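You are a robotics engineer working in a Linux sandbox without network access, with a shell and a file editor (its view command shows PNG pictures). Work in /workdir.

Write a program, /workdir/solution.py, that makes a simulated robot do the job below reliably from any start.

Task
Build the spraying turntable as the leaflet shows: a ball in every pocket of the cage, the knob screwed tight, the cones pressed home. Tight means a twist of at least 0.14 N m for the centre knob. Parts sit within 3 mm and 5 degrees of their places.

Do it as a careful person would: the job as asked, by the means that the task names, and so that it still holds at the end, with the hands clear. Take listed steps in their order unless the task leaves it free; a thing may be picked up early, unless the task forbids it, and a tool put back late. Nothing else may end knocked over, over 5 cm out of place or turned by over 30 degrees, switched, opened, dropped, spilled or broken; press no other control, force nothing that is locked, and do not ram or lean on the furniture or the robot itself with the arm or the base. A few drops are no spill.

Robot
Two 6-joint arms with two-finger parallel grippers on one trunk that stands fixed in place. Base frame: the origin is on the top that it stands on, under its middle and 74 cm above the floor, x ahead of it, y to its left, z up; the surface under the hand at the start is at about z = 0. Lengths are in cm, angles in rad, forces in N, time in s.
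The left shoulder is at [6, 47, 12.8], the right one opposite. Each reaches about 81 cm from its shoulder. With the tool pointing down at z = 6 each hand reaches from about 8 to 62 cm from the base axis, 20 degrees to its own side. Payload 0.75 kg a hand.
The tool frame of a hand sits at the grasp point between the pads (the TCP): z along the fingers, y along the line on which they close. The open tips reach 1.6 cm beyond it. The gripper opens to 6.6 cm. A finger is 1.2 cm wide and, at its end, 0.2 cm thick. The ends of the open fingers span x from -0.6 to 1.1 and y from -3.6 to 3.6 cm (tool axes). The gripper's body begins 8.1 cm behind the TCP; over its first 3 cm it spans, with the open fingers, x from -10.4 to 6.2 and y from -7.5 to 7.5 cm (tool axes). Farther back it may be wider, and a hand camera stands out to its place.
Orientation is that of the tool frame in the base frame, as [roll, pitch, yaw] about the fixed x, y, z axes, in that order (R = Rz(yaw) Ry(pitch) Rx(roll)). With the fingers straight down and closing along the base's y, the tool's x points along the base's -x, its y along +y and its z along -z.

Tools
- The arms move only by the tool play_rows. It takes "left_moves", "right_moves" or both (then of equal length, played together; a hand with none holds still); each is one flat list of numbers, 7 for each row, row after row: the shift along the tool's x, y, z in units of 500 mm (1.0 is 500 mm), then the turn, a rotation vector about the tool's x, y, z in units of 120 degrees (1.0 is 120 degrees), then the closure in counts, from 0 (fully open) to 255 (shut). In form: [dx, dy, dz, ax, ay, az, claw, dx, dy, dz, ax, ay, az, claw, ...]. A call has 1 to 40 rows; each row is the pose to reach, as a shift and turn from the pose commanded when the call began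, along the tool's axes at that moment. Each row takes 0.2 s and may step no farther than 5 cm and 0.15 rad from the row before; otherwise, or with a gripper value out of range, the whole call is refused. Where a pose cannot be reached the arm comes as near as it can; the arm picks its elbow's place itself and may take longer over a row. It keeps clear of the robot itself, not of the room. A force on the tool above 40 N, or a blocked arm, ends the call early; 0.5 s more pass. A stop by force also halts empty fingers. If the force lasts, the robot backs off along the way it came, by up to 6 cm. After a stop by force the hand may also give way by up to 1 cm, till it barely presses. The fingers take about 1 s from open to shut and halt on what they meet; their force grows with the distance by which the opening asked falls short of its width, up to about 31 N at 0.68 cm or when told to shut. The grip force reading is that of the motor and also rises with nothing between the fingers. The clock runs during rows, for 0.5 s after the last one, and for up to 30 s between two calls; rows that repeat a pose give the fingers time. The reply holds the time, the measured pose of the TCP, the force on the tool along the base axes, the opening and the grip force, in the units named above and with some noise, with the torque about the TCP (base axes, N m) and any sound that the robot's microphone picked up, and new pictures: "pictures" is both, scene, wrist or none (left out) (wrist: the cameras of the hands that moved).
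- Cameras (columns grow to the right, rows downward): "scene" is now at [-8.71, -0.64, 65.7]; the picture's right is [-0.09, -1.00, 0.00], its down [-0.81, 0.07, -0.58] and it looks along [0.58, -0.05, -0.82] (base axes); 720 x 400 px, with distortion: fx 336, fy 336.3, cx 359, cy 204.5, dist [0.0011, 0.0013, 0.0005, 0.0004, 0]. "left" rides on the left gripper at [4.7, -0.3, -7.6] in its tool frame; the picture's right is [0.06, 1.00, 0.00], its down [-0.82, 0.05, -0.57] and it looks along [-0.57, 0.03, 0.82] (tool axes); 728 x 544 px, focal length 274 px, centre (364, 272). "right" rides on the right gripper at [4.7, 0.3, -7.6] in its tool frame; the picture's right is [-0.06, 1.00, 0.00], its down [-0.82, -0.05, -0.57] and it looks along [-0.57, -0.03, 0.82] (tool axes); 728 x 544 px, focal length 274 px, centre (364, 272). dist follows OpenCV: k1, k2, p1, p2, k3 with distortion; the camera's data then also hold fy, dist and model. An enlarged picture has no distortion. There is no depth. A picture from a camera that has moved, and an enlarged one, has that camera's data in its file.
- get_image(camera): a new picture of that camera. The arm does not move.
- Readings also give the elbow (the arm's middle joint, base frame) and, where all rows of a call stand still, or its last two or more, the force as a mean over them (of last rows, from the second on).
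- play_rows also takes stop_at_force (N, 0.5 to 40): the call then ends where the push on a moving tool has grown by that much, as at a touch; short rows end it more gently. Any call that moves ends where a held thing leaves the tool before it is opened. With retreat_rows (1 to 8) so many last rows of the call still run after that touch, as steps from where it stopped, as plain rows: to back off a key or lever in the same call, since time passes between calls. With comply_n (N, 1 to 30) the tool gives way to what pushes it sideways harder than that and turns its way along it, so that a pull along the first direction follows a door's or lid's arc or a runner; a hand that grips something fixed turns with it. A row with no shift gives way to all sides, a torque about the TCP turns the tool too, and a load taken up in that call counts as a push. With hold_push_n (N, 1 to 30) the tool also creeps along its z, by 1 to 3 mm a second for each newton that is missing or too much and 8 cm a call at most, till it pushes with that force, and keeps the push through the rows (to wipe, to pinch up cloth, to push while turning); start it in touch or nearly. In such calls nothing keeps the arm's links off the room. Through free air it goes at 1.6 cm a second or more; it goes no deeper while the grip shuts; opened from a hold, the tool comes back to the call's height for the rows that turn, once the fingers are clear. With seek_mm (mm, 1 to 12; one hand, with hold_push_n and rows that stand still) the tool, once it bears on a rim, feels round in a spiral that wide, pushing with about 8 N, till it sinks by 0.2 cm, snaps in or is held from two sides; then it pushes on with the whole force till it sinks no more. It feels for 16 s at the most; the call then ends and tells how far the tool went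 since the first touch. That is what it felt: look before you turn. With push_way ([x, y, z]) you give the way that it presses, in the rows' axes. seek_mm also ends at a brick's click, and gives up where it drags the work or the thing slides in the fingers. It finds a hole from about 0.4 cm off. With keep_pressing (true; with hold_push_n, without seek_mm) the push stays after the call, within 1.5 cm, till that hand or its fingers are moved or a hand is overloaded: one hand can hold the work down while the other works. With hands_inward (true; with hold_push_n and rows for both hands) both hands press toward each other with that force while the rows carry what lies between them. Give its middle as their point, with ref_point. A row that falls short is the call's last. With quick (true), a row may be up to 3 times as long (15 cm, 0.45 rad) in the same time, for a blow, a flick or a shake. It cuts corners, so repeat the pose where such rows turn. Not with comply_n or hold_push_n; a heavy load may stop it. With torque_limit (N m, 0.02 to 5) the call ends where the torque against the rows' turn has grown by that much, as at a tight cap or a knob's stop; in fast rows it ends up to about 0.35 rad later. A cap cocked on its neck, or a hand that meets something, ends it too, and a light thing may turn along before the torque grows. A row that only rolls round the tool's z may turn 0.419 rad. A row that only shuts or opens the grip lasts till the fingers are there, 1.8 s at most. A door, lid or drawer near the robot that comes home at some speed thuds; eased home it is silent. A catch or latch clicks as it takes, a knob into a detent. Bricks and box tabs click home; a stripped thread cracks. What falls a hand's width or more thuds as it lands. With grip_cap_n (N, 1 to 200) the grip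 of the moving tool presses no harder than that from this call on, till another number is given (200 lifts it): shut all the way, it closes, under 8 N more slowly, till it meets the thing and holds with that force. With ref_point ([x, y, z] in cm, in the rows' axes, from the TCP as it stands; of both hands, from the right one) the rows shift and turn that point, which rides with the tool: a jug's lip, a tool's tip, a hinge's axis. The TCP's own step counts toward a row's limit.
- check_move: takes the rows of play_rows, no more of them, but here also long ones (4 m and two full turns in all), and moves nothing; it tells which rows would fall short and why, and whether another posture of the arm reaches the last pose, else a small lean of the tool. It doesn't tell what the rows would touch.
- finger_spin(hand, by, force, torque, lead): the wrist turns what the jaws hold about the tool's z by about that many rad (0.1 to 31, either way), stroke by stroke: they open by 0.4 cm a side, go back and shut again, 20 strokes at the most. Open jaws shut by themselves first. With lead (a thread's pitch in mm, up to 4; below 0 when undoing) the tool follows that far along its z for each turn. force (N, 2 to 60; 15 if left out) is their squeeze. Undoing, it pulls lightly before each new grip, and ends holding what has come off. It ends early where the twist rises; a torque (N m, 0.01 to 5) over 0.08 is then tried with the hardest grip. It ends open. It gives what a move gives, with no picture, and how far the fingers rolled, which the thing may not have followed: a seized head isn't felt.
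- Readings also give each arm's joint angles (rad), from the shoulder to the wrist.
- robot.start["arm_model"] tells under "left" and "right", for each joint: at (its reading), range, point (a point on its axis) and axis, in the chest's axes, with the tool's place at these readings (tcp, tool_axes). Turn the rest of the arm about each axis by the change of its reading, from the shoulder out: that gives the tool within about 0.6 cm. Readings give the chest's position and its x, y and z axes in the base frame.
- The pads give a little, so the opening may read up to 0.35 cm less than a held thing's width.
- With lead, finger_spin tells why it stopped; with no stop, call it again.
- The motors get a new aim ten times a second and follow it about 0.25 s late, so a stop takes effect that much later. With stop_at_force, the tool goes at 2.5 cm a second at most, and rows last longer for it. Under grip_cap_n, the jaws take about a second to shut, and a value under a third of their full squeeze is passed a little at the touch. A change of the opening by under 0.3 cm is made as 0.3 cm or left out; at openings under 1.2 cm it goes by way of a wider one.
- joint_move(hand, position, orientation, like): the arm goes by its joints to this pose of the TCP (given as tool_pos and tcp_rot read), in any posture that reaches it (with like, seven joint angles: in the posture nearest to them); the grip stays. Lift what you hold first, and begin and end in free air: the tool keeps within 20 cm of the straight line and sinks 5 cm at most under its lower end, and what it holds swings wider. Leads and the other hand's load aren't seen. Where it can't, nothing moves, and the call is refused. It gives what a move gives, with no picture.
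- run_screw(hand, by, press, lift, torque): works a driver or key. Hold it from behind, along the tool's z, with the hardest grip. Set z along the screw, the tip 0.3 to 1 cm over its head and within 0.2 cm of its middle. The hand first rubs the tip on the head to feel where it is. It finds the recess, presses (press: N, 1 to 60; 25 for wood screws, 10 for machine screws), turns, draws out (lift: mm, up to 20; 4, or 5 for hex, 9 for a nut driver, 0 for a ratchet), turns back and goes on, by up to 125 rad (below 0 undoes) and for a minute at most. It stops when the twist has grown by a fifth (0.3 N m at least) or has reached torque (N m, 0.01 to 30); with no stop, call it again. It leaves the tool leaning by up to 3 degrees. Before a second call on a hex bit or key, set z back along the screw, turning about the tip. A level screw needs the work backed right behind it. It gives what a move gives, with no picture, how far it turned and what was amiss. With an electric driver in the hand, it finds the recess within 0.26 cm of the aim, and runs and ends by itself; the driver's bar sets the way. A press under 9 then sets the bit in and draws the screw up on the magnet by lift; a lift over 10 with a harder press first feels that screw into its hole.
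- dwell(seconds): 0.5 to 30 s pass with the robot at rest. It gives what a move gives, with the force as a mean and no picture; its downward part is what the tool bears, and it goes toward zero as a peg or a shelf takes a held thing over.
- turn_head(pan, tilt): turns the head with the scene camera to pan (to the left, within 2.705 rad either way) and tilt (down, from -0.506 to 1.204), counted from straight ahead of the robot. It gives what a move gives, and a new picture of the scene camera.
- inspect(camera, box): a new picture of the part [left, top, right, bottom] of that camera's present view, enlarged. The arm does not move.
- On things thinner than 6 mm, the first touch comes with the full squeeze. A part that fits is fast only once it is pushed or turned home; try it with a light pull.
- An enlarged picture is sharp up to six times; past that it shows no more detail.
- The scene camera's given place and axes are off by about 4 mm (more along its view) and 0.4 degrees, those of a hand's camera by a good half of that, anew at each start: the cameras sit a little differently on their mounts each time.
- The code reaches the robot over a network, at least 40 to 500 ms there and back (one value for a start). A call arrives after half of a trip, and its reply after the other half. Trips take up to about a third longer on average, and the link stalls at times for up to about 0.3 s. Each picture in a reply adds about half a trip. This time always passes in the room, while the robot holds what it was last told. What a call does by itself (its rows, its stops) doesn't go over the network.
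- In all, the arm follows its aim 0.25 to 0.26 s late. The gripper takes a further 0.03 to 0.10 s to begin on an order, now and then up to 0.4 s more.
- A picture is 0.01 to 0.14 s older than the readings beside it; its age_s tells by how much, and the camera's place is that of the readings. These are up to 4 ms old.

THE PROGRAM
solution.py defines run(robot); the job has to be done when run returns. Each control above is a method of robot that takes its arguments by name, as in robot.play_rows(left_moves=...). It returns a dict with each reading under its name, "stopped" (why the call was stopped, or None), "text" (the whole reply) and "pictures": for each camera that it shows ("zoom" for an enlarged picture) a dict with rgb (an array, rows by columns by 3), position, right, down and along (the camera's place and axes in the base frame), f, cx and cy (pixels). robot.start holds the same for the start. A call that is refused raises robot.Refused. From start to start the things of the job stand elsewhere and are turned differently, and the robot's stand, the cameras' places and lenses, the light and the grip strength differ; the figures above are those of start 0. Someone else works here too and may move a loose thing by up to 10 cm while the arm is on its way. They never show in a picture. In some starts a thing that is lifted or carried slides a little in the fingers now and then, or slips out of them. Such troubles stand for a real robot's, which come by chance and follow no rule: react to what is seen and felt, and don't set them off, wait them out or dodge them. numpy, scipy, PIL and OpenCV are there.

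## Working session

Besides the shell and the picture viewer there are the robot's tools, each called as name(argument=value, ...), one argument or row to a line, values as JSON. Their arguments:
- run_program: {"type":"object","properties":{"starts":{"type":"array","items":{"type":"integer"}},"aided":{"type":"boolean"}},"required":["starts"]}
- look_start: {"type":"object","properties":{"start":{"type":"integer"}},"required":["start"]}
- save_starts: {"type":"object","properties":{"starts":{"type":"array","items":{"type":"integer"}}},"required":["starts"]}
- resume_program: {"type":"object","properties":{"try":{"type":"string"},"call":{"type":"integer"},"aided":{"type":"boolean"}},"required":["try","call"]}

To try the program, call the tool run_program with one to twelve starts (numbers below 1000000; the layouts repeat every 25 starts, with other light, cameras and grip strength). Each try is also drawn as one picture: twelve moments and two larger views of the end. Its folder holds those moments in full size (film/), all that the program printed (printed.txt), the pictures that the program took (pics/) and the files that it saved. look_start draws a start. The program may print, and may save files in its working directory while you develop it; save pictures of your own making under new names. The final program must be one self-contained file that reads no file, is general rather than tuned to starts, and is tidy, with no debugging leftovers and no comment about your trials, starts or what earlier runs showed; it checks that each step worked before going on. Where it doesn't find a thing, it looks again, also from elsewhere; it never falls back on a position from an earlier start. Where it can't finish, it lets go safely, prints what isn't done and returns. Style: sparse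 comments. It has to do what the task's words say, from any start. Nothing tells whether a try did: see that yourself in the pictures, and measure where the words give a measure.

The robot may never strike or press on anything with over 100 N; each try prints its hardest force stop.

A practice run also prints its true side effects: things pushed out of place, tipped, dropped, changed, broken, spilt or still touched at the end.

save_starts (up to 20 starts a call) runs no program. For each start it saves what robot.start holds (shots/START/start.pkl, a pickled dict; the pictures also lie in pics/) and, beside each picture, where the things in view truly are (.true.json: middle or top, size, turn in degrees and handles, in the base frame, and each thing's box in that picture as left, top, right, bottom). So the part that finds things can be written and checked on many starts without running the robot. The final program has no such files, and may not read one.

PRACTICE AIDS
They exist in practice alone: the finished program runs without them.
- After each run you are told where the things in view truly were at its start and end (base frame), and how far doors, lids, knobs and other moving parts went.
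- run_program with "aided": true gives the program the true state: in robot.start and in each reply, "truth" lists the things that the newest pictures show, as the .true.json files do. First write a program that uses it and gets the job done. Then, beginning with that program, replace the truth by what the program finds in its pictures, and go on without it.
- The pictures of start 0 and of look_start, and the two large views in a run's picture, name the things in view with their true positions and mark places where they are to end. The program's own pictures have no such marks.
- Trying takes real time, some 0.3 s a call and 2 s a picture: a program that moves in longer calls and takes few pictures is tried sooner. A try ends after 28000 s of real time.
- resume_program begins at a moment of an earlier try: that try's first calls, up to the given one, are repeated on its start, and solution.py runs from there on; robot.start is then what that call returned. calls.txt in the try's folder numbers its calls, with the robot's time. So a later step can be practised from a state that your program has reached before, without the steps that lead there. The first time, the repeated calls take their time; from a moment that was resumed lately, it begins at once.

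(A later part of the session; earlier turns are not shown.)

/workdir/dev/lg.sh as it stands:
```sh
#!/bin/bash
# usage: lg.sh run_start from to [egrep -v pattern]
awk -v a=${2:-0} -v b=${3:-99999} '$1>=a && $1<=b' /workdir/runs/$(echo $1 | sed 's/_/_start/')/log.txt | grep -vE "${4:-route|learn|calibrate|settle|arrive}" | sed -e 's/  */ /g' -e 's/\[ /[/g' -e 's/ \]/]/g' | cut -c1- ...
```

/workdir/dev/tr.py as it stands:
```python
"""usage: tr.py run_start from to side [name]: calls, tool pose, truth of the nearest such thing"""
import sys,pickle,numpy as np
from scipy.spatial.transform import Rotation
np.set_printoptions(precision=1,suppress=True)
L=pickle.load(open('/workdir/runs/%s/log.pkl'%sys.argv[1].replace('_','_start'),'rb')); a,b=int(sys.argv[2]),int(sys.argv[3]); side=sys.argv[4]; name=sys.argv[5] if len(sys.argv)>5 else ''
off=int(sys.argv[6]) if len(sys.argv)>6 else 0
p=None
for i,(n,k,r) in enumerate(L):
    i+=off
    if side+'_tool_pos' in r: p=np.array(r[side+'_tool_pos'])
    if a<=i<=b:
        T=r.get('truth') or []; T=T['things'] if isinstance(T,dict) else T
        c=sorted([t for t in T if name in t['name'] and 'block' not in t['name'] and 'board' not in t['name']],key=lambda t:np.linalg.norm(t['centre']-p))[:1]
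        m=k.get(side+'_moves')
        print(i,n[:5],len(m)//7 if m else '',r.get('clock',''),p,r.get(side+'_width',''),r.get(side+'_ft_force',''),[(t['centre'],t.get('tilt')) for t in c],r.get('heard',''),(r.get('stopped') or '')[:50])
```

```bash
cd /workdir && W=200 dev/lg.sh 034_22 712 800 "arrive|route|survey|seat|settle|watch" | head -40; python3 dev/tr.py 034_22 596 672 right "paint cone" | grep -v "\[\] " | cut -c1-170 | head -24; ls runs/034_start22/seen | sed -n '/^59[0-9]/,/^630/p' | tr '\n' ' '
```

```text
712 enter 0.55 [-2.04 -0.21 -1.14] [-10.6 -9.8 3.5]
713 enter 0.85 [-1.56 -1.13 -1.04] [-9.5 -8.9 6.6]
716 aim [0.6 0.77 0.92 0.77 0.6 0.24 0. 0.98 0.98 0.93] hand [0.38 0.33 -0.11 0.07 -0.08 -0.] stack [-0.1 0.09 0.24 -0.02 -0.03 -0.01] grip [0.11 0.06 -0.04 -0.02 0.18 -0.02]
721 hover [-0.49 0.07 -2.64]
722 enter 0.20 [-1.05 0.3 -1.07] [2.2 0.6 2.8]
723 enter 0.55 [0.87 0.52 1.6] [-2.8 -2.8 4.3]
724 enter 0.85 [1. -0.09 2.44] [-9.4 -9.1 5.6]
727 aim [0.57 0.76 0.91 0.77 0.56 0.21 0. 1. 0.96 0.94] hand [0.32 0.27 -0.16 0.06 -0.05 0.] stack [-0.11 0.09 0.25 -0.02 -0.03 -0.01] grip [0.06 0.01 -0.13 0.09 1.56 0.12]
729 hover [-0.57 -0.79 -5.06]
730 enter 0.20 [0.28 0.6 0.29] [-3.6 -3.5 2.5]
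731 enter 0.55 [0.57 0.36 1.94] [-9.6 -9. 4.4]
732 enter 0.85 [0.92 -0.2 2.3] [-3.4 -4.1 6.9]
735 aim [0.63 0.73 0.89 0.77 0.43 0.24 0. 1. 0.94 0.91] hand [0.19 0.46 -0.16 0.21 -0.07 0.08] stack [0.12 0.18 0.8 -0.03 -0.52 0.05] grip [-0.04 0.02 -0.06 -0.01 -0.14 -0.01]
740 hover [-1.35 -0.79 -4.43]
741 enter 0.20 [0. -0.18 1.38] [-6.6 -7.7 1.6]
742 enter 0.55 [-0.26 -0.35 2.46] [-9.6 -9.6 2.]
743 enter 0.85 [-0.53 -1.07 3.28] [-8. -8.4 4.5]
744 press 4 [6.6 4.6 7.] [-0.2 -0.96 4.46] [0.45 -8.78 9.77 -4.8 -4.37 -6.18] 2.44 
745 press 7 [4.1 4.2 9.8] [-0.19 -1.11 5.59] [0.1 -7.84 8.43 -4.64 -2.81 -1.55] 2.44 
746 press 0 [0. 0. -3.8] [-0.19 -1.15 5.46] [-1.28 -5.32 10.74 1.2 -3.54 -5.65] 2.44 
748 ===== cone clock 1254.00 real 1668.90
748 come over 0.60 left lean 0.00
759 press 6 [-4.2 6.2 11.9] [-0.69 1.05 1.17] [-1.87 -1.07 -2. 4.55 8.41 5.98] 2.44 
760 press 9 [4.6 -6.7 19.5] [-1.16 1.26 1.78] [-0.62 -2.68 2.76 2.57 5.51 4.45] 2.44 
761 press 12 [-3. 5.3 18.3] [-0.69 0.51 2.2] [0.44 -2.95 3.95 0.12 0.12 -3.37] 2.44 
762 press 15 [-0.7 -0.3 19.8] [-0.13 -0.38 5.9] [0.83 -5.74 -1.99 -0.58 2.87 -2.76] 2.44 snap
763 press 0 [6.7 -9. 2.3] [-0.98 1.12 5.4] [0.23 -4.91 10.61 0.11 -3.95 6.72] 2.44 
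765 ===== cone clock 1288.00 real 1722.41
765 ===== cone clock 1288.00 real 1722.41
765 ===== cone clock 1288.00 real 1722.41
765 ===== cone clock 1288.00 real 1722.42
765 ===== cone clock 1288.00 real 1722.42
765 ===== cone clock 1288.00 real 1722.42
765 ===== round clock 1288.00 real 1722.42
773 disc platter 0.58 [31.99 -1.26 3.9]
774 end real 1734.53
596 play_ 25 1035.7 [37.2  2.3  7.6] 2.44 [-10.6, -10.2, -0.2] [([37.7, 2.5, 9.5], 2)]  
597 inspe   [37.2  2.3  7.6]   [([37.7, 2.5, 9.5], 2)]  
598 get_i   [37.2  2.3  7.6]   [([37.7, 2.5, 9.5], 2)]  
599 play_ 3 1038.5 [36.8  2.9  6.9] 2.44 [-6.3, -5.6, 0.8] [([37.3, 3.1, 8.8], 0)]  
600 play_ 2 1039.7 [37.1  2.8  6.8] 2.44 [-11.4, -10.3, 0.2] [([37.6, 3.1, 8.8], 0)]  
601 play_ 3 1041.1 [37.1  2.8  6.9] 2.44 [13.3, 12.8, -1.9] [([37.6, 3.0, 8.8], 0)]  
602 play_ 2 1042.5 [37.   2.9  6.9] 2.44 [13.8, 11.7, -2.8] [([37.5, 3.1, 8.9], 0)]  
603 play_ 8 1044.9 [36.9  2.9  6.6] 2.44 [-8.7, -9.1, 1.1] [([37.3, 3.2, 8.5], 2)]  
604 play_ 4 1046.5 [36.8  2.9  6.5] 2.44 [3.4, 2.8, 2.5] [([37.3, 3.2, 8.4], 1)]  
605 play_ 4 1048.1 [36.8  2.9  6.4] 2.44 [-5.5, -6.1, 5.2] [([37.3, 3.2, 8.3], 1)]  
606 play_ 7 1050.3 [37.   2.8  6.9] 2.44 [0.8, 1.2, -5.5] [([37.4, 3.1, 8.8], 1)]  
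607 inspe   [37.   2.8  6.9]   [([37.4, 3.1, 8.8], 1)]  
608 get_i   [37.   2.8  6.9]   [([37.4, 3.1, 8.9], 1)]  
609 play_ 8 1054.1 [37.1  2.9  7.1] 2.44 [1.5, 1.7, 3.0] [([37.6, 3.2, 9.0], 2)]  
610 play_ 4 1055.7 [37.   2.9  6.5] 2.44 [-4.7, -5.0, 2.5] [([37.5, 3.2, 8.5], 2)]  
611 play_ 4 1057.4 [37.   2.9  6.5] 2.44 [-6.1, -5.8, 3.4] [([37.5, 3.2, 8.4], 2)]  
612 play_ 6 1059.4 [36.9  2.9  7.2] 2.44 [13.1, 13.0, -2.5] [([37.4, 3.2, 9.1], 0)]  
613 inspe   [36.9  2.9  7.2]   [([37.4, 3.2, 9.1], 0)]  
614 get_i   [36.9  2.9  7.2]   [([37.4, 3.2, 9.2], 0)]  
615 play_ 2 1062.0 [36.9  3.   7.2] 2.44 [12.1, 11.4, -2.1] [([37.4, 3.2, 9.2], 0)]  
616 play_ 2 1063.2 [36.9  3.   6.8] 2.44 [8.5, 8.1, -0.4] [([37.5, 3.2, 8.8], 1)]  
617 play_ 2 1064.5 [36.9  2.8  6.7] 2.44 [-11.1, -9.7, -0.2] [([37.4, 3.0, 8.6], 0)]  
618 play_ 2 1065.7 [36.9  2.8  6.7] 2.44 [-11.9, -10.1, 0.5] [([37.4, 3.0, 8.7], 0)]  
619 play_ 3 1067.1 [37.   2.9  7. ] 2.44 [-4.0, -3.7, -3.2] [([37.5, 3.1, 8.9], 0)]  
591_8_take.jpg 598_0_aim.jpg 598_9_aim.jpg 608_1_aim.jpg 608_2_aim.jpg 614_3_aim.jpg 614_4_aim.jpg 625_5_aim.jpg 625_6_aim.jpg 635_7_aim.jpg 635_8_aim.jpg 646_0_aim.jpg 646_9_aim.jpg 657_1_aim.jpg 657_2_aim.jpg 663_3_aim.jpg 663_4_aim.jpg 682_5_seats.jpg 682_6_survey.jpg 685_7_aim.jpg 685_8_aim.jpg 696_0_aim.jpg 696_9_aim.jpg 705_1_aim.jpg 705_2_aim.jpg 716_3_aim.jpg 716_4_aim.jpg 727_5_aim.jpg 727_6_aim.jpg 735_7_aim.jpg 735_8_aim.jpg 774_0_survey.jpg 774_9_seats.jpg 
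```

```bash
cd /workdir && for r in 0 1 4 10 13 14 17 18 19 20 22; do echo -n "$r: "; grep -E "carry|ball down" runs/034_start$r/log.txt | grep -B1 "ball down" | grep -v '^--' | awk '{ if ($2=="carry") printf "c%s ", $3; else {gsub(/[\[\]]/,""); printf "%s(%.0f,%.0f,%.0f) | ", $1,$4,$5,$6} }'; echo; done
```

```text
0: c0.00 89(-0,-1,-1) | c0.88 103(-1,1,-6) | c2.12 119(-2,2,-3) | c0.11 133(0,-0,0) | c2.91 146(-0,-0,-1) | c0.67 161(-1,1,-0) | c0.01 174(1,0,1) | c1.37 188(1,-0,0) | 
1: c6.59 85(-0,0,-1) | c1.16 98(-1,-0,1) | c3.83 111(0,-0,0) | c3.44 124(-1,0,1) | c2.00 139(0,0,1) | c3.74 156(-0,0,-2) | c9.07 170(-1,1,-4) | c0.00 199(-0,-1,-0) | 
4: c0.96 83(-0,-1,-1) | c0.29 97(-0,0,-1) | c1.26 112(-1,-1,-1) | c12.24 128(-1,-1,0) | c7.90 146(-2,1,-5) | c8.91 161(0,2,-3) | c0.08 187(-1,-1,1) | c0.25 218(-0,0,3) | 
10: c4.37 83(0,-2,-2) | c1.16 96(-0,0,-0) | c2.14 109(-0,-1,0) | c0.91 125(-1,1,0) | c2.03 138(0,-0,2) | c0.63 151(-0,1,-1) | c0.94 165(-0,-1,-1) | c5.67 182(-0,1,-1) | 
13: c0.00 86(-0,0,-2) | c0.76 101(-0,0,-2) | c0.57 116(2,1,-1) | c2.22 130(-1,1,-2) | c4.79 144(-1,1,-2) | c2.48 158(-0,-0,1) | c0.00 173(-1,-0,-1) | c2.34 193(1,-0,-1) | 
14: c0.47 82(-1,1,-2) | c4.35 101(-1,0,-1) | c2.27 116(0,0,1) | c3.27 134(-2,2,-3) | c0.47 151(0,1,1) | c7.68 167(-1,1,-0) | c8.96 182(-0,1,-1) | c0.12 207(1,-0,0) | 
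17: c0.00 88(-1,1,-3) | c0.11 102(-2,2,-3) | c0.64 115(-1,-0,0) | c0.30 128(-1,1,-1) | c0.52 143(1,1,-1) | c4.77 156(-0,2,-2) | c5.75 169(-2,1,-4) | c4.33 184(1,0,-1) | 
18: c0.45 81(-0,1,-3) | c0.38 94(-1,2,-4) | c1.82 108(-1,0,-0) | c6.48 123(0,1,-2) | c3.83 140(0,0,-1) | c7.99 156(-1,0,-3) | c13.98 174(0,2,-3) | c0.00 204(-0,0,0) | 
19: c0.87 89(1,1,2) | c2.35 103(-0,0,-0) | c0.94 118(-2,0,-1) | c6.45 133(0,-0,-1) | c3.81 147(-0,2,-2) | c0.00 161(1,1,-2) | c5.21 174(-0,1,-0) | c0.83 187(-2,0,-2) | 
20: c0.00 89(-0,-0,-2) | c0.52 102(0,-0,-1) | c4.59 117(-1,1,0) | c2.23 132(-1,1,-2) | c2.85 145(-1,-0,-1) | c0.04 160(-1,-1,-1) | c1.57 176(1,0,0) | c3.41 190(-1,0,1) | 
22: c1.84 81(-1,0,-1) | c0.15 96(-1,2,-1) | c1.99 110(-1,1,-2) | c0.91 123(-1,1,-0) | c1.97 138(0,-1,1) | c1.25 153(1,1,-4) | c3.25 167(-1,-1,1) | c6.73 184(1,0,-3) | 
```

```bash
cd /workdir && W=200 dev/lg.sh 034_0 96 105 "route|survey|seat" ; python3 dev/tr.py 034_0 96 105 right "steel ball" | cut -c1-170;  python3 dev/tr.py 034_0 96 105 left "steel ball" | cut -c1-170
```

```text
96 grip 2.34 [0.33 -0.02 1.06]
97 carry 0.88 6 [-0. -0. -1.]
98 arrive left [-2.27 22.65 -53.82 -0.67 29.34 3.57] [1. 1. -1. -0.61 1. 1.] [0. 16.67 15.79 35.54 22.99 0.] ball [0. -1.16 -0.6 0.03 -0. 0.]
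99 watch 0.85 [0.1 0.05 0. -0. -0. 0.06]
100 aim [0.61 0.87 0.91] hand [-1.1 -0.15 -0.27 0.11 0.07 -0.] stack [0.03 -0.07 -0.13 0.05 0.03 0.] grip [0.17 0.11 -1.05 0. -0. 0.]
102 settle [-0.95 -0.59 -1.01] [1.18 -2.71 8.57 2.15 -7.91 -1.83]
103 ball down [-1.46 1.05 -5.87]
105 ===== ball clock 167.30 real 142.39
105 plan ball 1.13 left [39.89 16.19 2.35] lean 0.00 False
96 play_  155.9 [ 35.1 -45.2  34.4] 6.6 [0.6, 0.5, 0.4] [([45.3, -10.1, 1.3], 0)]  
97 play_  157.7 [ 35.1 -45.2  34.4] 6.6 [1.5, 0.3, 0.8] [([45.3, -10.1, 1.3], 0)]  
98 play_  160.8 [ 35.1 -45.2  34.4] 6.6 [0.5, 0.5, -0.6] [([45.3, -10.1, 1.3], 0)]  
99 inspe   [ 35.1 -45.2  34.4]   [([45.3, -10.1, 1.3], 0)]  
100 get_i   [ 35.1 -45.2  34.4]   [([45.3, -10.1, 1.3], 0)]  
101 play_  162.5 [ 35.1 -45.2  34.4] 6.6 [0.4, 0.4, -0.2] [([45.3, -10.1, 1.3], 0)]  
102 play_  163.8 [ 35.1 -45.2  34.4] 6.6 [0.0, 0.3, -1.0] [([45.3, -10.1, 1.3], 0)]  
103 play_  164.9 [ 35.1 -45.2  34.4] 6.6 [-0.2, 0.3, 0.4] [([45.3, -10.1, 1.3], 0)]  
104 play_  165.9 [ 35.1 -45.2  34.4] 6.6 [0.0, 0.9, 0.0] [([45.3, -10.1, 1.3], 0)]  
105 play_  167.3 [ 35.1 -45.2  34.4] 6.6 [0.0, 0.1, 0.0] [([45.3, -10.1, 1.3], 0)]  
96 play_ 1 155.9 [50.7 25.1  2.2] 2.34 [2.3, -1.2, 5.8] [([50.5, 25.1, 1.3], 13)]  
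97 play_ 6 157.7 [50.6 25.2  5.6] 2.34 [0.5, -0.7, -5.6] [([50.3, 25.3, 4.6], 13)]  
98 play_ 12 160.8 [33.1 -4.1  5.9] 2.34 [-9.1, 15.5, -2.5] [([32.9, -4.1, 4.5], 13)]  
99 inspe   [33.1 -4.1  5.9]   [([32.9, -4.1, 4.6], 13)]  
100 get_i   [33.1 -4.1  5.9]   [([32.9, -4.1, 4.6], 13)]  
101 play_ 3 162.5 [33.1 -4.1  4.8] 2.34 [-7.3, 10.9, -0.1] [([33.0, -4.1, 3.4], 13)]  
102 play_ 3 163.8 [33.4 -4.2  5.2] 2.34 [0.4, 0.4, -1.6] [([33.2, -4.2, 3.9], 13)]  
103 play_ 3 164.9 [33.4 -4.3  5. ] 2.34 [5.9, -8.7, 1.5] [([33.3, -4.3, 3.7], 13)]  
104 play_ 1 165.9 [33.2 -4.3  4.4] 3.64 [6.1, -10.4, -0.8] [([33.2, -4.3, 2.7], 12)]  
105 play_ 4 167.3 [33.1 -4.   8.8] 3.64 [-8.1, 15.9, -1.7] [([33.2, -4.3, 2.7], 12)]  
```

```bash
cd /workdir && cat > dev/t_slide.py <<'EOF'
import sys,glob,re,numpy as np
for run in sorted(sum([glob.glob('/workdir/runs/%s_*'%a) for a in sys.argv[1:]],[])):
    kind=''
    for l in open(run+'/log.txt'):
        w=l.split()
        if len(w)>2 and w[1]=='plan': kind=w[2]
        if len(w)>1 and w[1]=='aim':
            a=[np.array(x.split(),float) for x in re.findall(r'\[([^\]]*)\]',l)]
            if a[0][2]<0.6 or abs(a[3][:3]).max()>2.5 or abs(a[3][3:]).max()>3 or min(a[0][:2])<0.4: print(run[-11:],w[0],kind,a[0][:4],'hand',a[1][:3].round(0),'grip',a[3].round(0))
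EOF
python3 dev/t_slide.py 031 034
```

```text
031_start15 96 cage [0.   0.69 0.45 0.73] hand [-0.  1. -1.] grip [-1.  0. -2. -0. -0.  0.]
031_start15 210 ball [0.36 0.75 0.93] hand [-0.  0. -1.] grip [ 1. -0.  1.  0.  0.  0.]
031_start15 252 platter [0.   0.75 0.35 0.51] hand [-0.  0. -1.] grip [-0. -0. -1. -0. -0. -0.]
031_start15 420 cone [0.38 0.74 0.88 0.64] hand [-0.  0. -0.] grip [-1. -0. -2. -0. -1.  0.]
031_start15 545 cone [0.53 0.33 0.89 0.29] hand [ 0. -1.  0.] grip [-1. -0. -0.  0. -1.  0.]
031_start15 554 cone [0.5  0.36 0.88 0.29] hand [ 0. -0. -1.] grip [ 0.  0. -0.  0. -0.  0.]
031_start15 593 cone [0.57 0.45 0.59 0.51] hand [-0.  0. -1.] grip [ 0. -0. -1.  0. -1. -0.]
031_start15 604 cone [0.53 0.41 0.52 0.47] hand [-0.  0. -1.] grip [ 0.  0. -0.  0. -4. -0.]
/031_start2 54 cage [0.   0.79 0.45 0.73] hand [ 0.  0. -0.] grip [-1. -0.  0. -0.  0. -0.]
/031_start2 82 ball [0.37 0.66 0.96] hand [-0.  1. -0.] grip [ 1.  0.  1. -0.  0. -0.]
/031_start2 114 ball [0.51 0.73 0.38] hand [ 1.  1. -0.] grip [-1.  0.  0. -0. -0. -0.]
/031_start2 157 ball [0.44 0.24 0.96] hand [-1.  1. -0.] grip [ 3. -0. -4. -0.  0. -0.]
/031_start2 186 ball [0.23 0.26 0.89] hand [ 1.  0. -0.] grip [ 3. -0. -0. -0. -0. -0.]
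/031_start2 214 platter [0.   0.79 0.51 0.75] hand [ 1.  0. -1.] grip [-1. -0. -1. -0. -0.  0.]
/031_start2 428 cone [0.63 0.76 0.59 0.69] hand [1. 0. 1.] grip [ 1. -1. -1.  0.  1.  0.]
/031_start2 469 cone [0.66 0.48 0.47 0.62] hand [ 1. -0.  0.] grip [ 0. -0. -1. -0.  0.  0.]
031_start21 55 cage [0.   0.72 0.57 0.75] hand [ 1. -1. -0.] grip [-1. -0. -2.  0.  0. -0.]
031_start21 159 ball [0.47 0.37 0.95] hand [-0.  0. -0.] grip [ 0. -0.  2. -0. -0. -0.]
031_start21 241 platter [0.   0.75 0.52 0.63] hand [-0.  0. -1.] grip [ 0. -0. -0.  0. -0. -0.]
031_start21 459 cone [0.68 0.85 0.72 0.68] hand [ 1. -0. -0.] grip [ 0.  0.  0. -0. -3. -0.]
031_start24 70 cage [0.   0.8  0.55 0.64] hand [ 0.  0. -1.] grip [ 0. -0. -0. -0.  0. -0.]
031_start24 106 ball [0.51 0.86 0.25] hand [-1.  1. -0.] grip [-0. -0. -0.  0. -0.  0.]
031_start24 119 ball [0.37 0.67 0.89] hand [ 0.  0. -0.] grip [-0.  0. -1.  0.  0.  0.]
031_start24 146 ball [0.58 0.32 0.85] hand [ 0.  1. -0.] grip [-2.  0.  1.  0. -0.  0.]
031_start24 160 ball [0.43 0.24 0.83] hand [ 0. -0. -0.] grip [ 0.  0. -2. -0. -0. -0.]
031_start24 198 ball [0.33 0.46 0.57] hand [-0. -0. -0.] grip [-1. -0.  0. -0. -0. -0.]
031_start24 241 platter [0.   0.72 0.53 0.64] hand [-1.  0. -1.] grip [ 0. -0. -1. -0. -0.  0.]
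031_start24 506 cone [0.64 0.37 0.87 0.  ] hand [-0. -0. -0.] grip [-1. -0.  1.  0.  0.  0.]
031_start24 517 cone [0.6  0.34 0.89 0.  ] hand [ 0. -1. -2.] grip [-0.  0.  0.  0. -0.  0.]
031_start24 525 cone [0.58 0.33 0.87 0.  ] hand [ 0. -0. -1.] grip [ 0. -0.  0. -0.  0. -0.]
031_start24 536 cone [0.57 0.3  0.89 0.  ] hand [-0. -0. -1.] grip [-0.  0.  0. -0. -0. -0.]
/031_start6 79 cage [0.   0.74 0.51 0.62] hand [ 1.  1. -0.] grip [-1. -0. -1. -0.  0. -0.]
/031_start6 125 ball [0.36 0.78 0.31] hand [-0.  1.  1.] grip [-1.  0. -1.  0. -0.  0.]
/031_start6 153 ball [0.53 0.5  0.98] hand [-0.  0.  0.] grip [-3. -0.  0. -0. -0. -0.]
/031_start6 166 ball [0.54 0.33 0.89] hand [-0.  0. -0.] grip [ 3. -0. -1.  0.  0.  0.]
/031_start6 201 ball [0.33 0.5  0.75] hand [ 0. -1. -0.] grip [-0. -0.  0. -0. -0. -0.]
/031_start6 242 platter [0.   0.77 0.49 0.7 ] hand [-0.  1. -1.] grip [-1. -0. -1.  0. -0. -0.]
/031_start6 419 cone [0.73 0.81 0.33 0.89] hand [-1.  0.  0.] grip [-0. -0. -0. -0.  0.  0.]
/031_start6 466 cone [0.59 0.51 0.43 0.59] hand [-0.  1.  0.] grip [ 1.  0. -1. -0. -2.  0.]
/031_start6 506 cone [0.64 0.8  0.42 0.79] hand [0. 0. 0.] grip [ 1. -0. -2. -0.  1.  1.]
/031_start6 515 cone [0.54 0.78 0.42 0.72] hand [-0.  0. -0.] grip [-0. -0.  0. -0.  0.  0.]
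/031_start6 521 cone [0.58 0.8  0.46 0.79] hand [0. 0. 0.] grip [-0. -0.  0. -0. -0.  0.]
/031_start6 532 cone [0.58 0.79 0.49 0.68] hand [-0.  1. -0.] grip [-0. -0.  0. -0.  0.  0.]
/031_start9 57 cage [0.   0.7  0.45 0.7 ] hand [-0. -0.  0.] grip [ 0.  0.  0.  0. -0.  0.]
/031_start9 117 ball [0.42 0.56 0.89] hand [-1. -1. -1.] grip [ 3.  0. -1.  0. -0.  0.]
/031_start9 160 ball [0.49 0.38 0.87] hand [1. 0. 1.] grip [-1.  0. -1. -0. -0. -0.]
/031_start9 213 platter [0.   0.74 0.58 0.85] hand [ 0. -0. -1.] grip [ 1. -0. -0. -0. -0. -0.]
/031_start9 377 cone [0.4  0.35 0.9  0.  ] hand [ 0. -0. -1.] grip [ 1. -0. -0. -0. -0. -0.]
/031_start9 474 cone [0.62 0.64 0.56 0.74] hand [ 1.  0. -1.] grip [ 2.  0.  0.  0. -1. -1.]
/034_start0 54 cage [0.   0.77 0.49 0.71] hand [-0. -0.  0.] grip [-0.  0.  0.  0. -0.  0.]
/034_start0 130 ball [0.27 0.52 0.91] hand [-1. -0.  0.] grip [ 0.  0. -2.  0. -0.  0.]
/034_start0 144 ball [0.39 0.24 0.94] hand [-1. -0. -0.] grip [-1.  0. -0. -0. -0. -0.]
/034_start0 172 ball [0.37 0.6  0.74] hand [ 0.  1. -0.] grip [ 0. -0. -1. -0. -0. -0.]
/034_start0 186 ball [0.35 0.49 0.81] hand [ 1. -0.  0.] grip [-1. -0. -1. -0. -0. -0.]
/034_start0 211 platter [0.   0.76 0.54 0.75] hand [ 1.  0. -0.] grip [-1. -0. -1. -0. -0.  0.]
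/034_start0 351 cone [0.74 0.8  0.44 0.91] hand [ 1. -0. -0.] grip [-1. -0. -0. -0.  0.  0.]
/034_start0 395 cone [0.58 0.81 0.74 0.86] hand [ 0. -0.  0.] grip [ 0.  0.  0. -0.  3. -0.]
/034_start0 460 cone [0.47 0.39 0.96 0.  ] hand [-0.  1.  1.] grip [-0. -0.  0. -0. -1. -0.]
/034_start0 471 cone [0.46 0.39 0.97 0.  ] hand [ 0.  1. -1.] grip [-0.  0.  0.  0.  0.  0.]
/034_start1 53 cage [0.   0.72 0.55 0.68] hand [0. 0. 1.] grip [-1. -0. -0.  0.  0. -0.]
/034_start1 122 ball [0.45 0.78 0.93] hand [ 0. -0.  0.] grip [-3. -0. -1. -0.  0. -0.]
/034_start1 152 ball [0.54 0.29 0.7 ] hand [1. 1. 0.] grip [ 1. -0.  0.  0. -0.  0.]
/034_start1 167 ball [0.44 0.12 0.65] hand [-1. -0. -0.] grip [-1. -0. -0. -0.  0. -0.]
/034_start1 197 ball [0.51 0.58 0.91] hand [-0.  0. -0.] grip [-2. -0. -3.  0. -0.  0.]
/034_start1 223 platter [0.   0.64 0.52 0.74] hand [ 0.  0. -0.] grip [ 0. -0.  1.  0.  0. -0.]
/034_start1 522 cone [0.81 0.77 0.48 0.59] hand [ 0.  0. -0.] grip [ 2. -0. -3.  0. -2. -0.]
034_start10 53 cage [0.   0.75 0.45 0.59] hand [-0.  0. -0.] grip [-0.  0. -2. -0. -0.  0.]
034_start10 81 ball [0.51 0.84 0.31] hand [-1. -1. -0.] grip [-0. -0. -0.  0. -0.  0.]
034_start10 123 ball [0.31 0.27 0.74] hand [ 0. -1. -0.] grip [ 1.  0. -0.  0.  0.  0.]
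034_start10 178 ball [0.47 0.39 0.93] hand [ 0. -1. -1.] grip [-0.  0. -0. -0. -0.  0.]
034_start10 205 platter [0.   0.75 0.51 0.75] hand [-0.  0. -0.] grip [ 0. -0. -1. -0. -0. -0.]
034_start10 389 cone [0.56 0.29 0.6  0.45] hand [ 1. -0.  0.] grip [ 1. -0.  0.  0. -0. -0.]
034_start13 52 cage [0.   0.74 0.22 0.37] hand [-1. -0. -0.] grip [-2.  0.  1. -0.  0.  0.]
034_start13 97 ball [0.63 0.87 0.93] hand [-1. -1. -0.] grip [-3.  0.  0. -0. -0. -0.]
034_start13 141 ball [0.4  0.36 0.91] hand [ 0. -1. -0.] grip [-1.  0.  0. -0. -0.  0.]
034_start13 155 ball [0.48 0.3  0.98] hand [ 0. -0.  0.] grip [ 0.  0. -0. -0. -0. -0.]
034_start13 215 platter [0.   0.74 0.51 0.62] hand [-0.  1. -0.] grip [ 0.  0. -1.  0.  0.  0.]
034_start14 52 cage [0.   0.76 0.52 0.76] hand [-0.  0.  0.] grip [-0.  0.  0.  0. -0.  0.]
034_start14 98 ball [0.55 0.72 0.3 ] hand [ 0. -0.  0.] grip [-0. -0. -1. -0. -0. -0.]
034_start14 132 ball [0.72 0.19 0.85] hand [-0. -0.  1.] grip [ 0. -0. -1.  0.  0.  0.]
034_start14 164 ball [0.57 0.37 0.75] hand [-0.  0. -1.] grip [-0.  0. -0.  0.  0.  0.]
034_start14 178 ball [0.45 0.38 0.41] hand [-0. -0. -0.] grip [-1. -0. -0.  0. -0.  0.]
034_start14 230 platter [0.   0.72 0.53 0.69] hand [ 1. -0. -0.] grip [-0. -0. -1. -0.  0. -0.]
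034_start14 395 cone [0.66 0.39 0.72 0.  ] hand [-0.  0. -0.] grip [-1. -0.  1.  0. -0. -0.]
034_start14 415 cone [0.6  0.39 0.72 0.  ] hand [-0. -0. -0.] grip [-0.  0. -0. -0.  0.  0.]
034_start14 422 cone [0.6  0.39 0.73 0.  ] hand [-0. -0.  0.] grip [-0. -0. -0.  0.  0. -0.]
034_start14 430 cone [0.63 0.37 0.73 0.  ] hand [-0. -0.  0.] grip [-0.  0.  0. -0. -0.  0.]
034_start14 437 cone [0.63 0.38 0.74 0.  ] hand [-0. -0. -0.] grip [-0. -0. -0.  0.  0. -0.]
034_start14 444 cone [0.61 0.39 0.72 0.  ] hand [-0. -0. -0.] grip [ 0.  0. -0. -0.  0.  0.]
034_start14 455 cone [0.65 0.37 0.72 0.  ] hand [-0. -0.  0.] grip [ 0. -0. -0. -0.  0.  0.]
034_start17 52 cage [0.   0.78 0.54 0.74] hand [-0. -0.  1.] grip [-0. -0. -1.  0. -0.  0.]
034_start17 99 ball [0.48 0.8  0.22] hand [-0. -0. -0.] grip [1. 0. 1. 0. 0. 0.]
034_start17 139 ball [0.33 0.3  0.87] hand [-0. -0.  0.] grip [-0. -0.  0.  0. -0.  0.]
034_start17 154 ball [0.33 0.49 0.87] hand [ 0.  0. -0.] grip [-0. -0. -1. -0. -0. -0.]
034_start17 180 ball [0.42 0.5  0.56] hand [ 0.  0. -0.] grip [ 0. -0.  0. -0. -0. -0.]
034_start17 208 platter [0.   0.72 0.57 0.74] hand [-0. -0. -1.] grip [ 1.  0. -0.  0. -0. -0.]
034_start18 51 cage [0.   0.75 0.51 0.77] hand [-0.  0. -0.] grip [ 0.  0. -1.  0. -0.  0.]
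034_start18 79 ball [0.35 0.67 0.85] hand [-0.  0.  1.] grip [ 2.  0. -3. -0. -0. -0.]
034_start18 119 ball [0.53 0.33 0.93] hand [ 1. -0.  0.] grip [ 0.  0. -0. -0. -0. -0.]
034_start18 170 ball [0.25 0.41 0.46] hand [1. 0. 0.] grip [-1. -0. -0.  0. -0.  0.]
034_start18 200 ball [0.46 0.6  0.93] hand [-1. -0. -0.] grip [-3.  0. -1.  0. -0.  0.]
034_start18 227 platter [0.   0.76 0.54 0.73] hand [ 1.  0. -1.] grip [-1.  0. -1. -0. -0. -0.]
034_start18 369 cone [0.25 0.6  0.87 0.78] hand [ 1.  0. -2.] grip [-1. -0.  0. -0. -0. -0.]
034_start19 53 cage [0.   0.76 0.53 0.69] hand [0. 0. 0.] grip [-1. -0. -1. -0.  0.  0.]
034_start19 144 ball [0.37 0.44 0.85] hand [-0. -0. -0.] grip [-0.  0. -1.  0. -0.  0.]
034_start19 158 ball [0.34 0.31 0.85] hand [ 0. -0.  0.] grip [-0.  0.  0. -0. -0. -0.]
034_start19 209 platter [0.   0.78 0.52 0.72] hand [ 0. -0.  0.] grip [-0.  0.  0. -0. -0. -0.]
034_start19 385 cone [0.46 0.39 0.94 0.  ] hand [ 1. -1. -1.] grip [-1.  0.  1. -0. -0. -0.]
034_start19 396 cone [0.44 0.38 0.92 0.  ] hand [ 0.  0. -1.] grip [ 0. -0. -0.  0. -0.  0.]
034_start19 529 cone [0.65 0.35 0.89 0.52] hand [ 1. -0. -1.] grip [-0.  0. -2.  1.  0.  1.]
034_start20 53 cage [0.   0.74 0.53 0.75] hand [-0.  0.  0.] grip [ 0. -0.  0. -0. -0.  0.]
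034_start20 84 ball [0.55 0.86 0.33] hand [-0.  0.  0.] grip [ 0. -0.  1.  0.  0.  0.]
034_start20 128 ball [0.37 0.59 0.91] hand [-1. -1.  0.] grip [ 1. -0. -1.  0.  0.  0.]
034_start20 143 ball [0.53 0.3  0.93] hand [-1. -0.  0.] grip [-2. -0. -1.  0.  0.  0.]
034_start20 158 ball [0.43 0.78 0.38] hand [-1. -1. -0.] grip [-0. -1.  0. -0.  0. -0.]
034_start20 173 ball [0.49 0.25 0.85] hand [ 0.  1. -0.] grip [-0. -0. -4. -0. -0. -0.]
034_start20 188 ball [0.39 0.55 0.93] hand [0. 1. 0.] grip [-0. -0. -1.  0. -0.  0.]
034_start20 214 platter [0.   0.8  0.51 0.81] hand [ 0. -0. -1.] grip [ 0.  0.  0. -0. -0. -0.]
034_start20 355 cone [0.62 0.54 0.42 0.69] hand [-1.  1.  0.] grip [ 1.  1. -1.  0. -0. -0.]
034_start20 421 cone [0.73 0.82 0.52 0.76] hand [ 0. -1. -1.] grip [ 0.  0. -1. -0.  2.  0.]
034_start20 430 cone [0.74 0.79 0.55 0.75] hand [-0. -1. -1.] grip [-0.  0.  0.  0.  0. -0.]
034_start20 437 cone [0.71 0.8  0.55 0.73] hand [ 0. -1. -1.] grip [ 0. -0. -0.  0.  0. -0.]
034_start22 53 cage [0.   0.78 0.51 0.63] hand [0. 0. 0.] grip [-0. -0. -0. -0.  0.  0.]
034_start22 134 ball [0.4  0.33 0.8 ] hand [ 0. -0. -0.] grip [-2.  0.  0.  0. -0.  0.]
034_start22 149 ball [0.47 0.33 0.93] hand [ 1. -0. -1.] grip [-0.  0. -1. -0.  0. -0.]
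034_start22 209 platter [0.   0.75 0.54 0.59] hand [ 0.  0. -1.] grip [-0. -0.  0. -0.  0. -0.]
034_start22 397 cone [0.35 0.68 0.84 0.72] hand [ 0.  0. -0.] grip [ 1. -0. -0.  0.  1.  0.]
034_start22 431 cone [0.63 0.81 0.88 0.77] hand [1. 0. 0.] grip [ 0. -0. -3.  0.  0.  0.]
034_start22 486 cone [0.62 0.45 0.55 0.51] hand [-1. -0. -1.] grip [ 0. -0. -1.  0. -0. -0.]
034_start22 494 cone [0.59 0.46 0.56 0.52] hand [-0. -0. -1.] grip [ 0.  0. -0.  0.  0. -0.]
034_start22 503 cone [0.62 0.47 0.48 0.52] hand [-0. -0. -1.] grip [ 0. -0. -0. -0.  1.  0.]
034_start22 517 cone [0.6  0.46 0.48 0.53] hand [-1. -0. -1.] grip [ 1.  0. -1. -0.  0.  0.]
034_start22 526 cone [0.57 0.46 0.54 0.54] hand [-1. -0. -1.] grip [-0. -0.  0.  0. -0. -0.]
034_start22 535 cone [0.59 0.51 0.49 0.52] hand [-0.  0.  0.] grip [-0. -0.  0.  0.  0. -0.]
034_start22 546 cone [0.59 0.48 0.54 0.51] hand [-0. -0. -0.] grip [ 0.  0. -0. -0. -0.  0.]
/034_start4 53 cage [0.   0.77 0.53 0.75] hand [1. 0. 1.] grip [-0.  0.  1. -0. -0.  0.]
/034_start4 110 ball [0.57 0.87 0.39] hand [ 0. -0.  0.] grip [ 1.  0.  1.  0. -0.  0.]
/034_start4 141 ball [0.41 0.39 0.93] hand [-0. -0.  0.] grip [-2.  0. -1.  0.  0.  0.]
/034_start4 185 ball [0.47 0.67 0.96] hand [ 0. -0.  0.] grip [-3.  0. -1.  0. -0.  0.]
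/034_start4 241 platter [0.   0.74 0.56 0.76] hand [ 1. -0. -0.] grip [-0.  0. -0. -0.  0.  0.]
/034_start4 460 cone [0.65 0.83 0.56 0.71] hand [-0.  1. -0.] grip [-0.  0. -1.  0.  0.  0.]
/034_start4 505 cone [0.62 0.81 0.54 0.68] hand [-0.  1.  0.] grip [-1.  0. -1. -0.  1. -0.]
/034_start4 542 cone [0.52 0.51 0.59 0.7 ] hand [1. 1. 0.] grip [ 0.  0.  0.  0.  1. -0.]
/034_start4 549 cone [0.54 0.56 0.39 0.69] hand [ 0.  0. -0.] grip [ 0.  0. -0. -0. -0.  0.]
```

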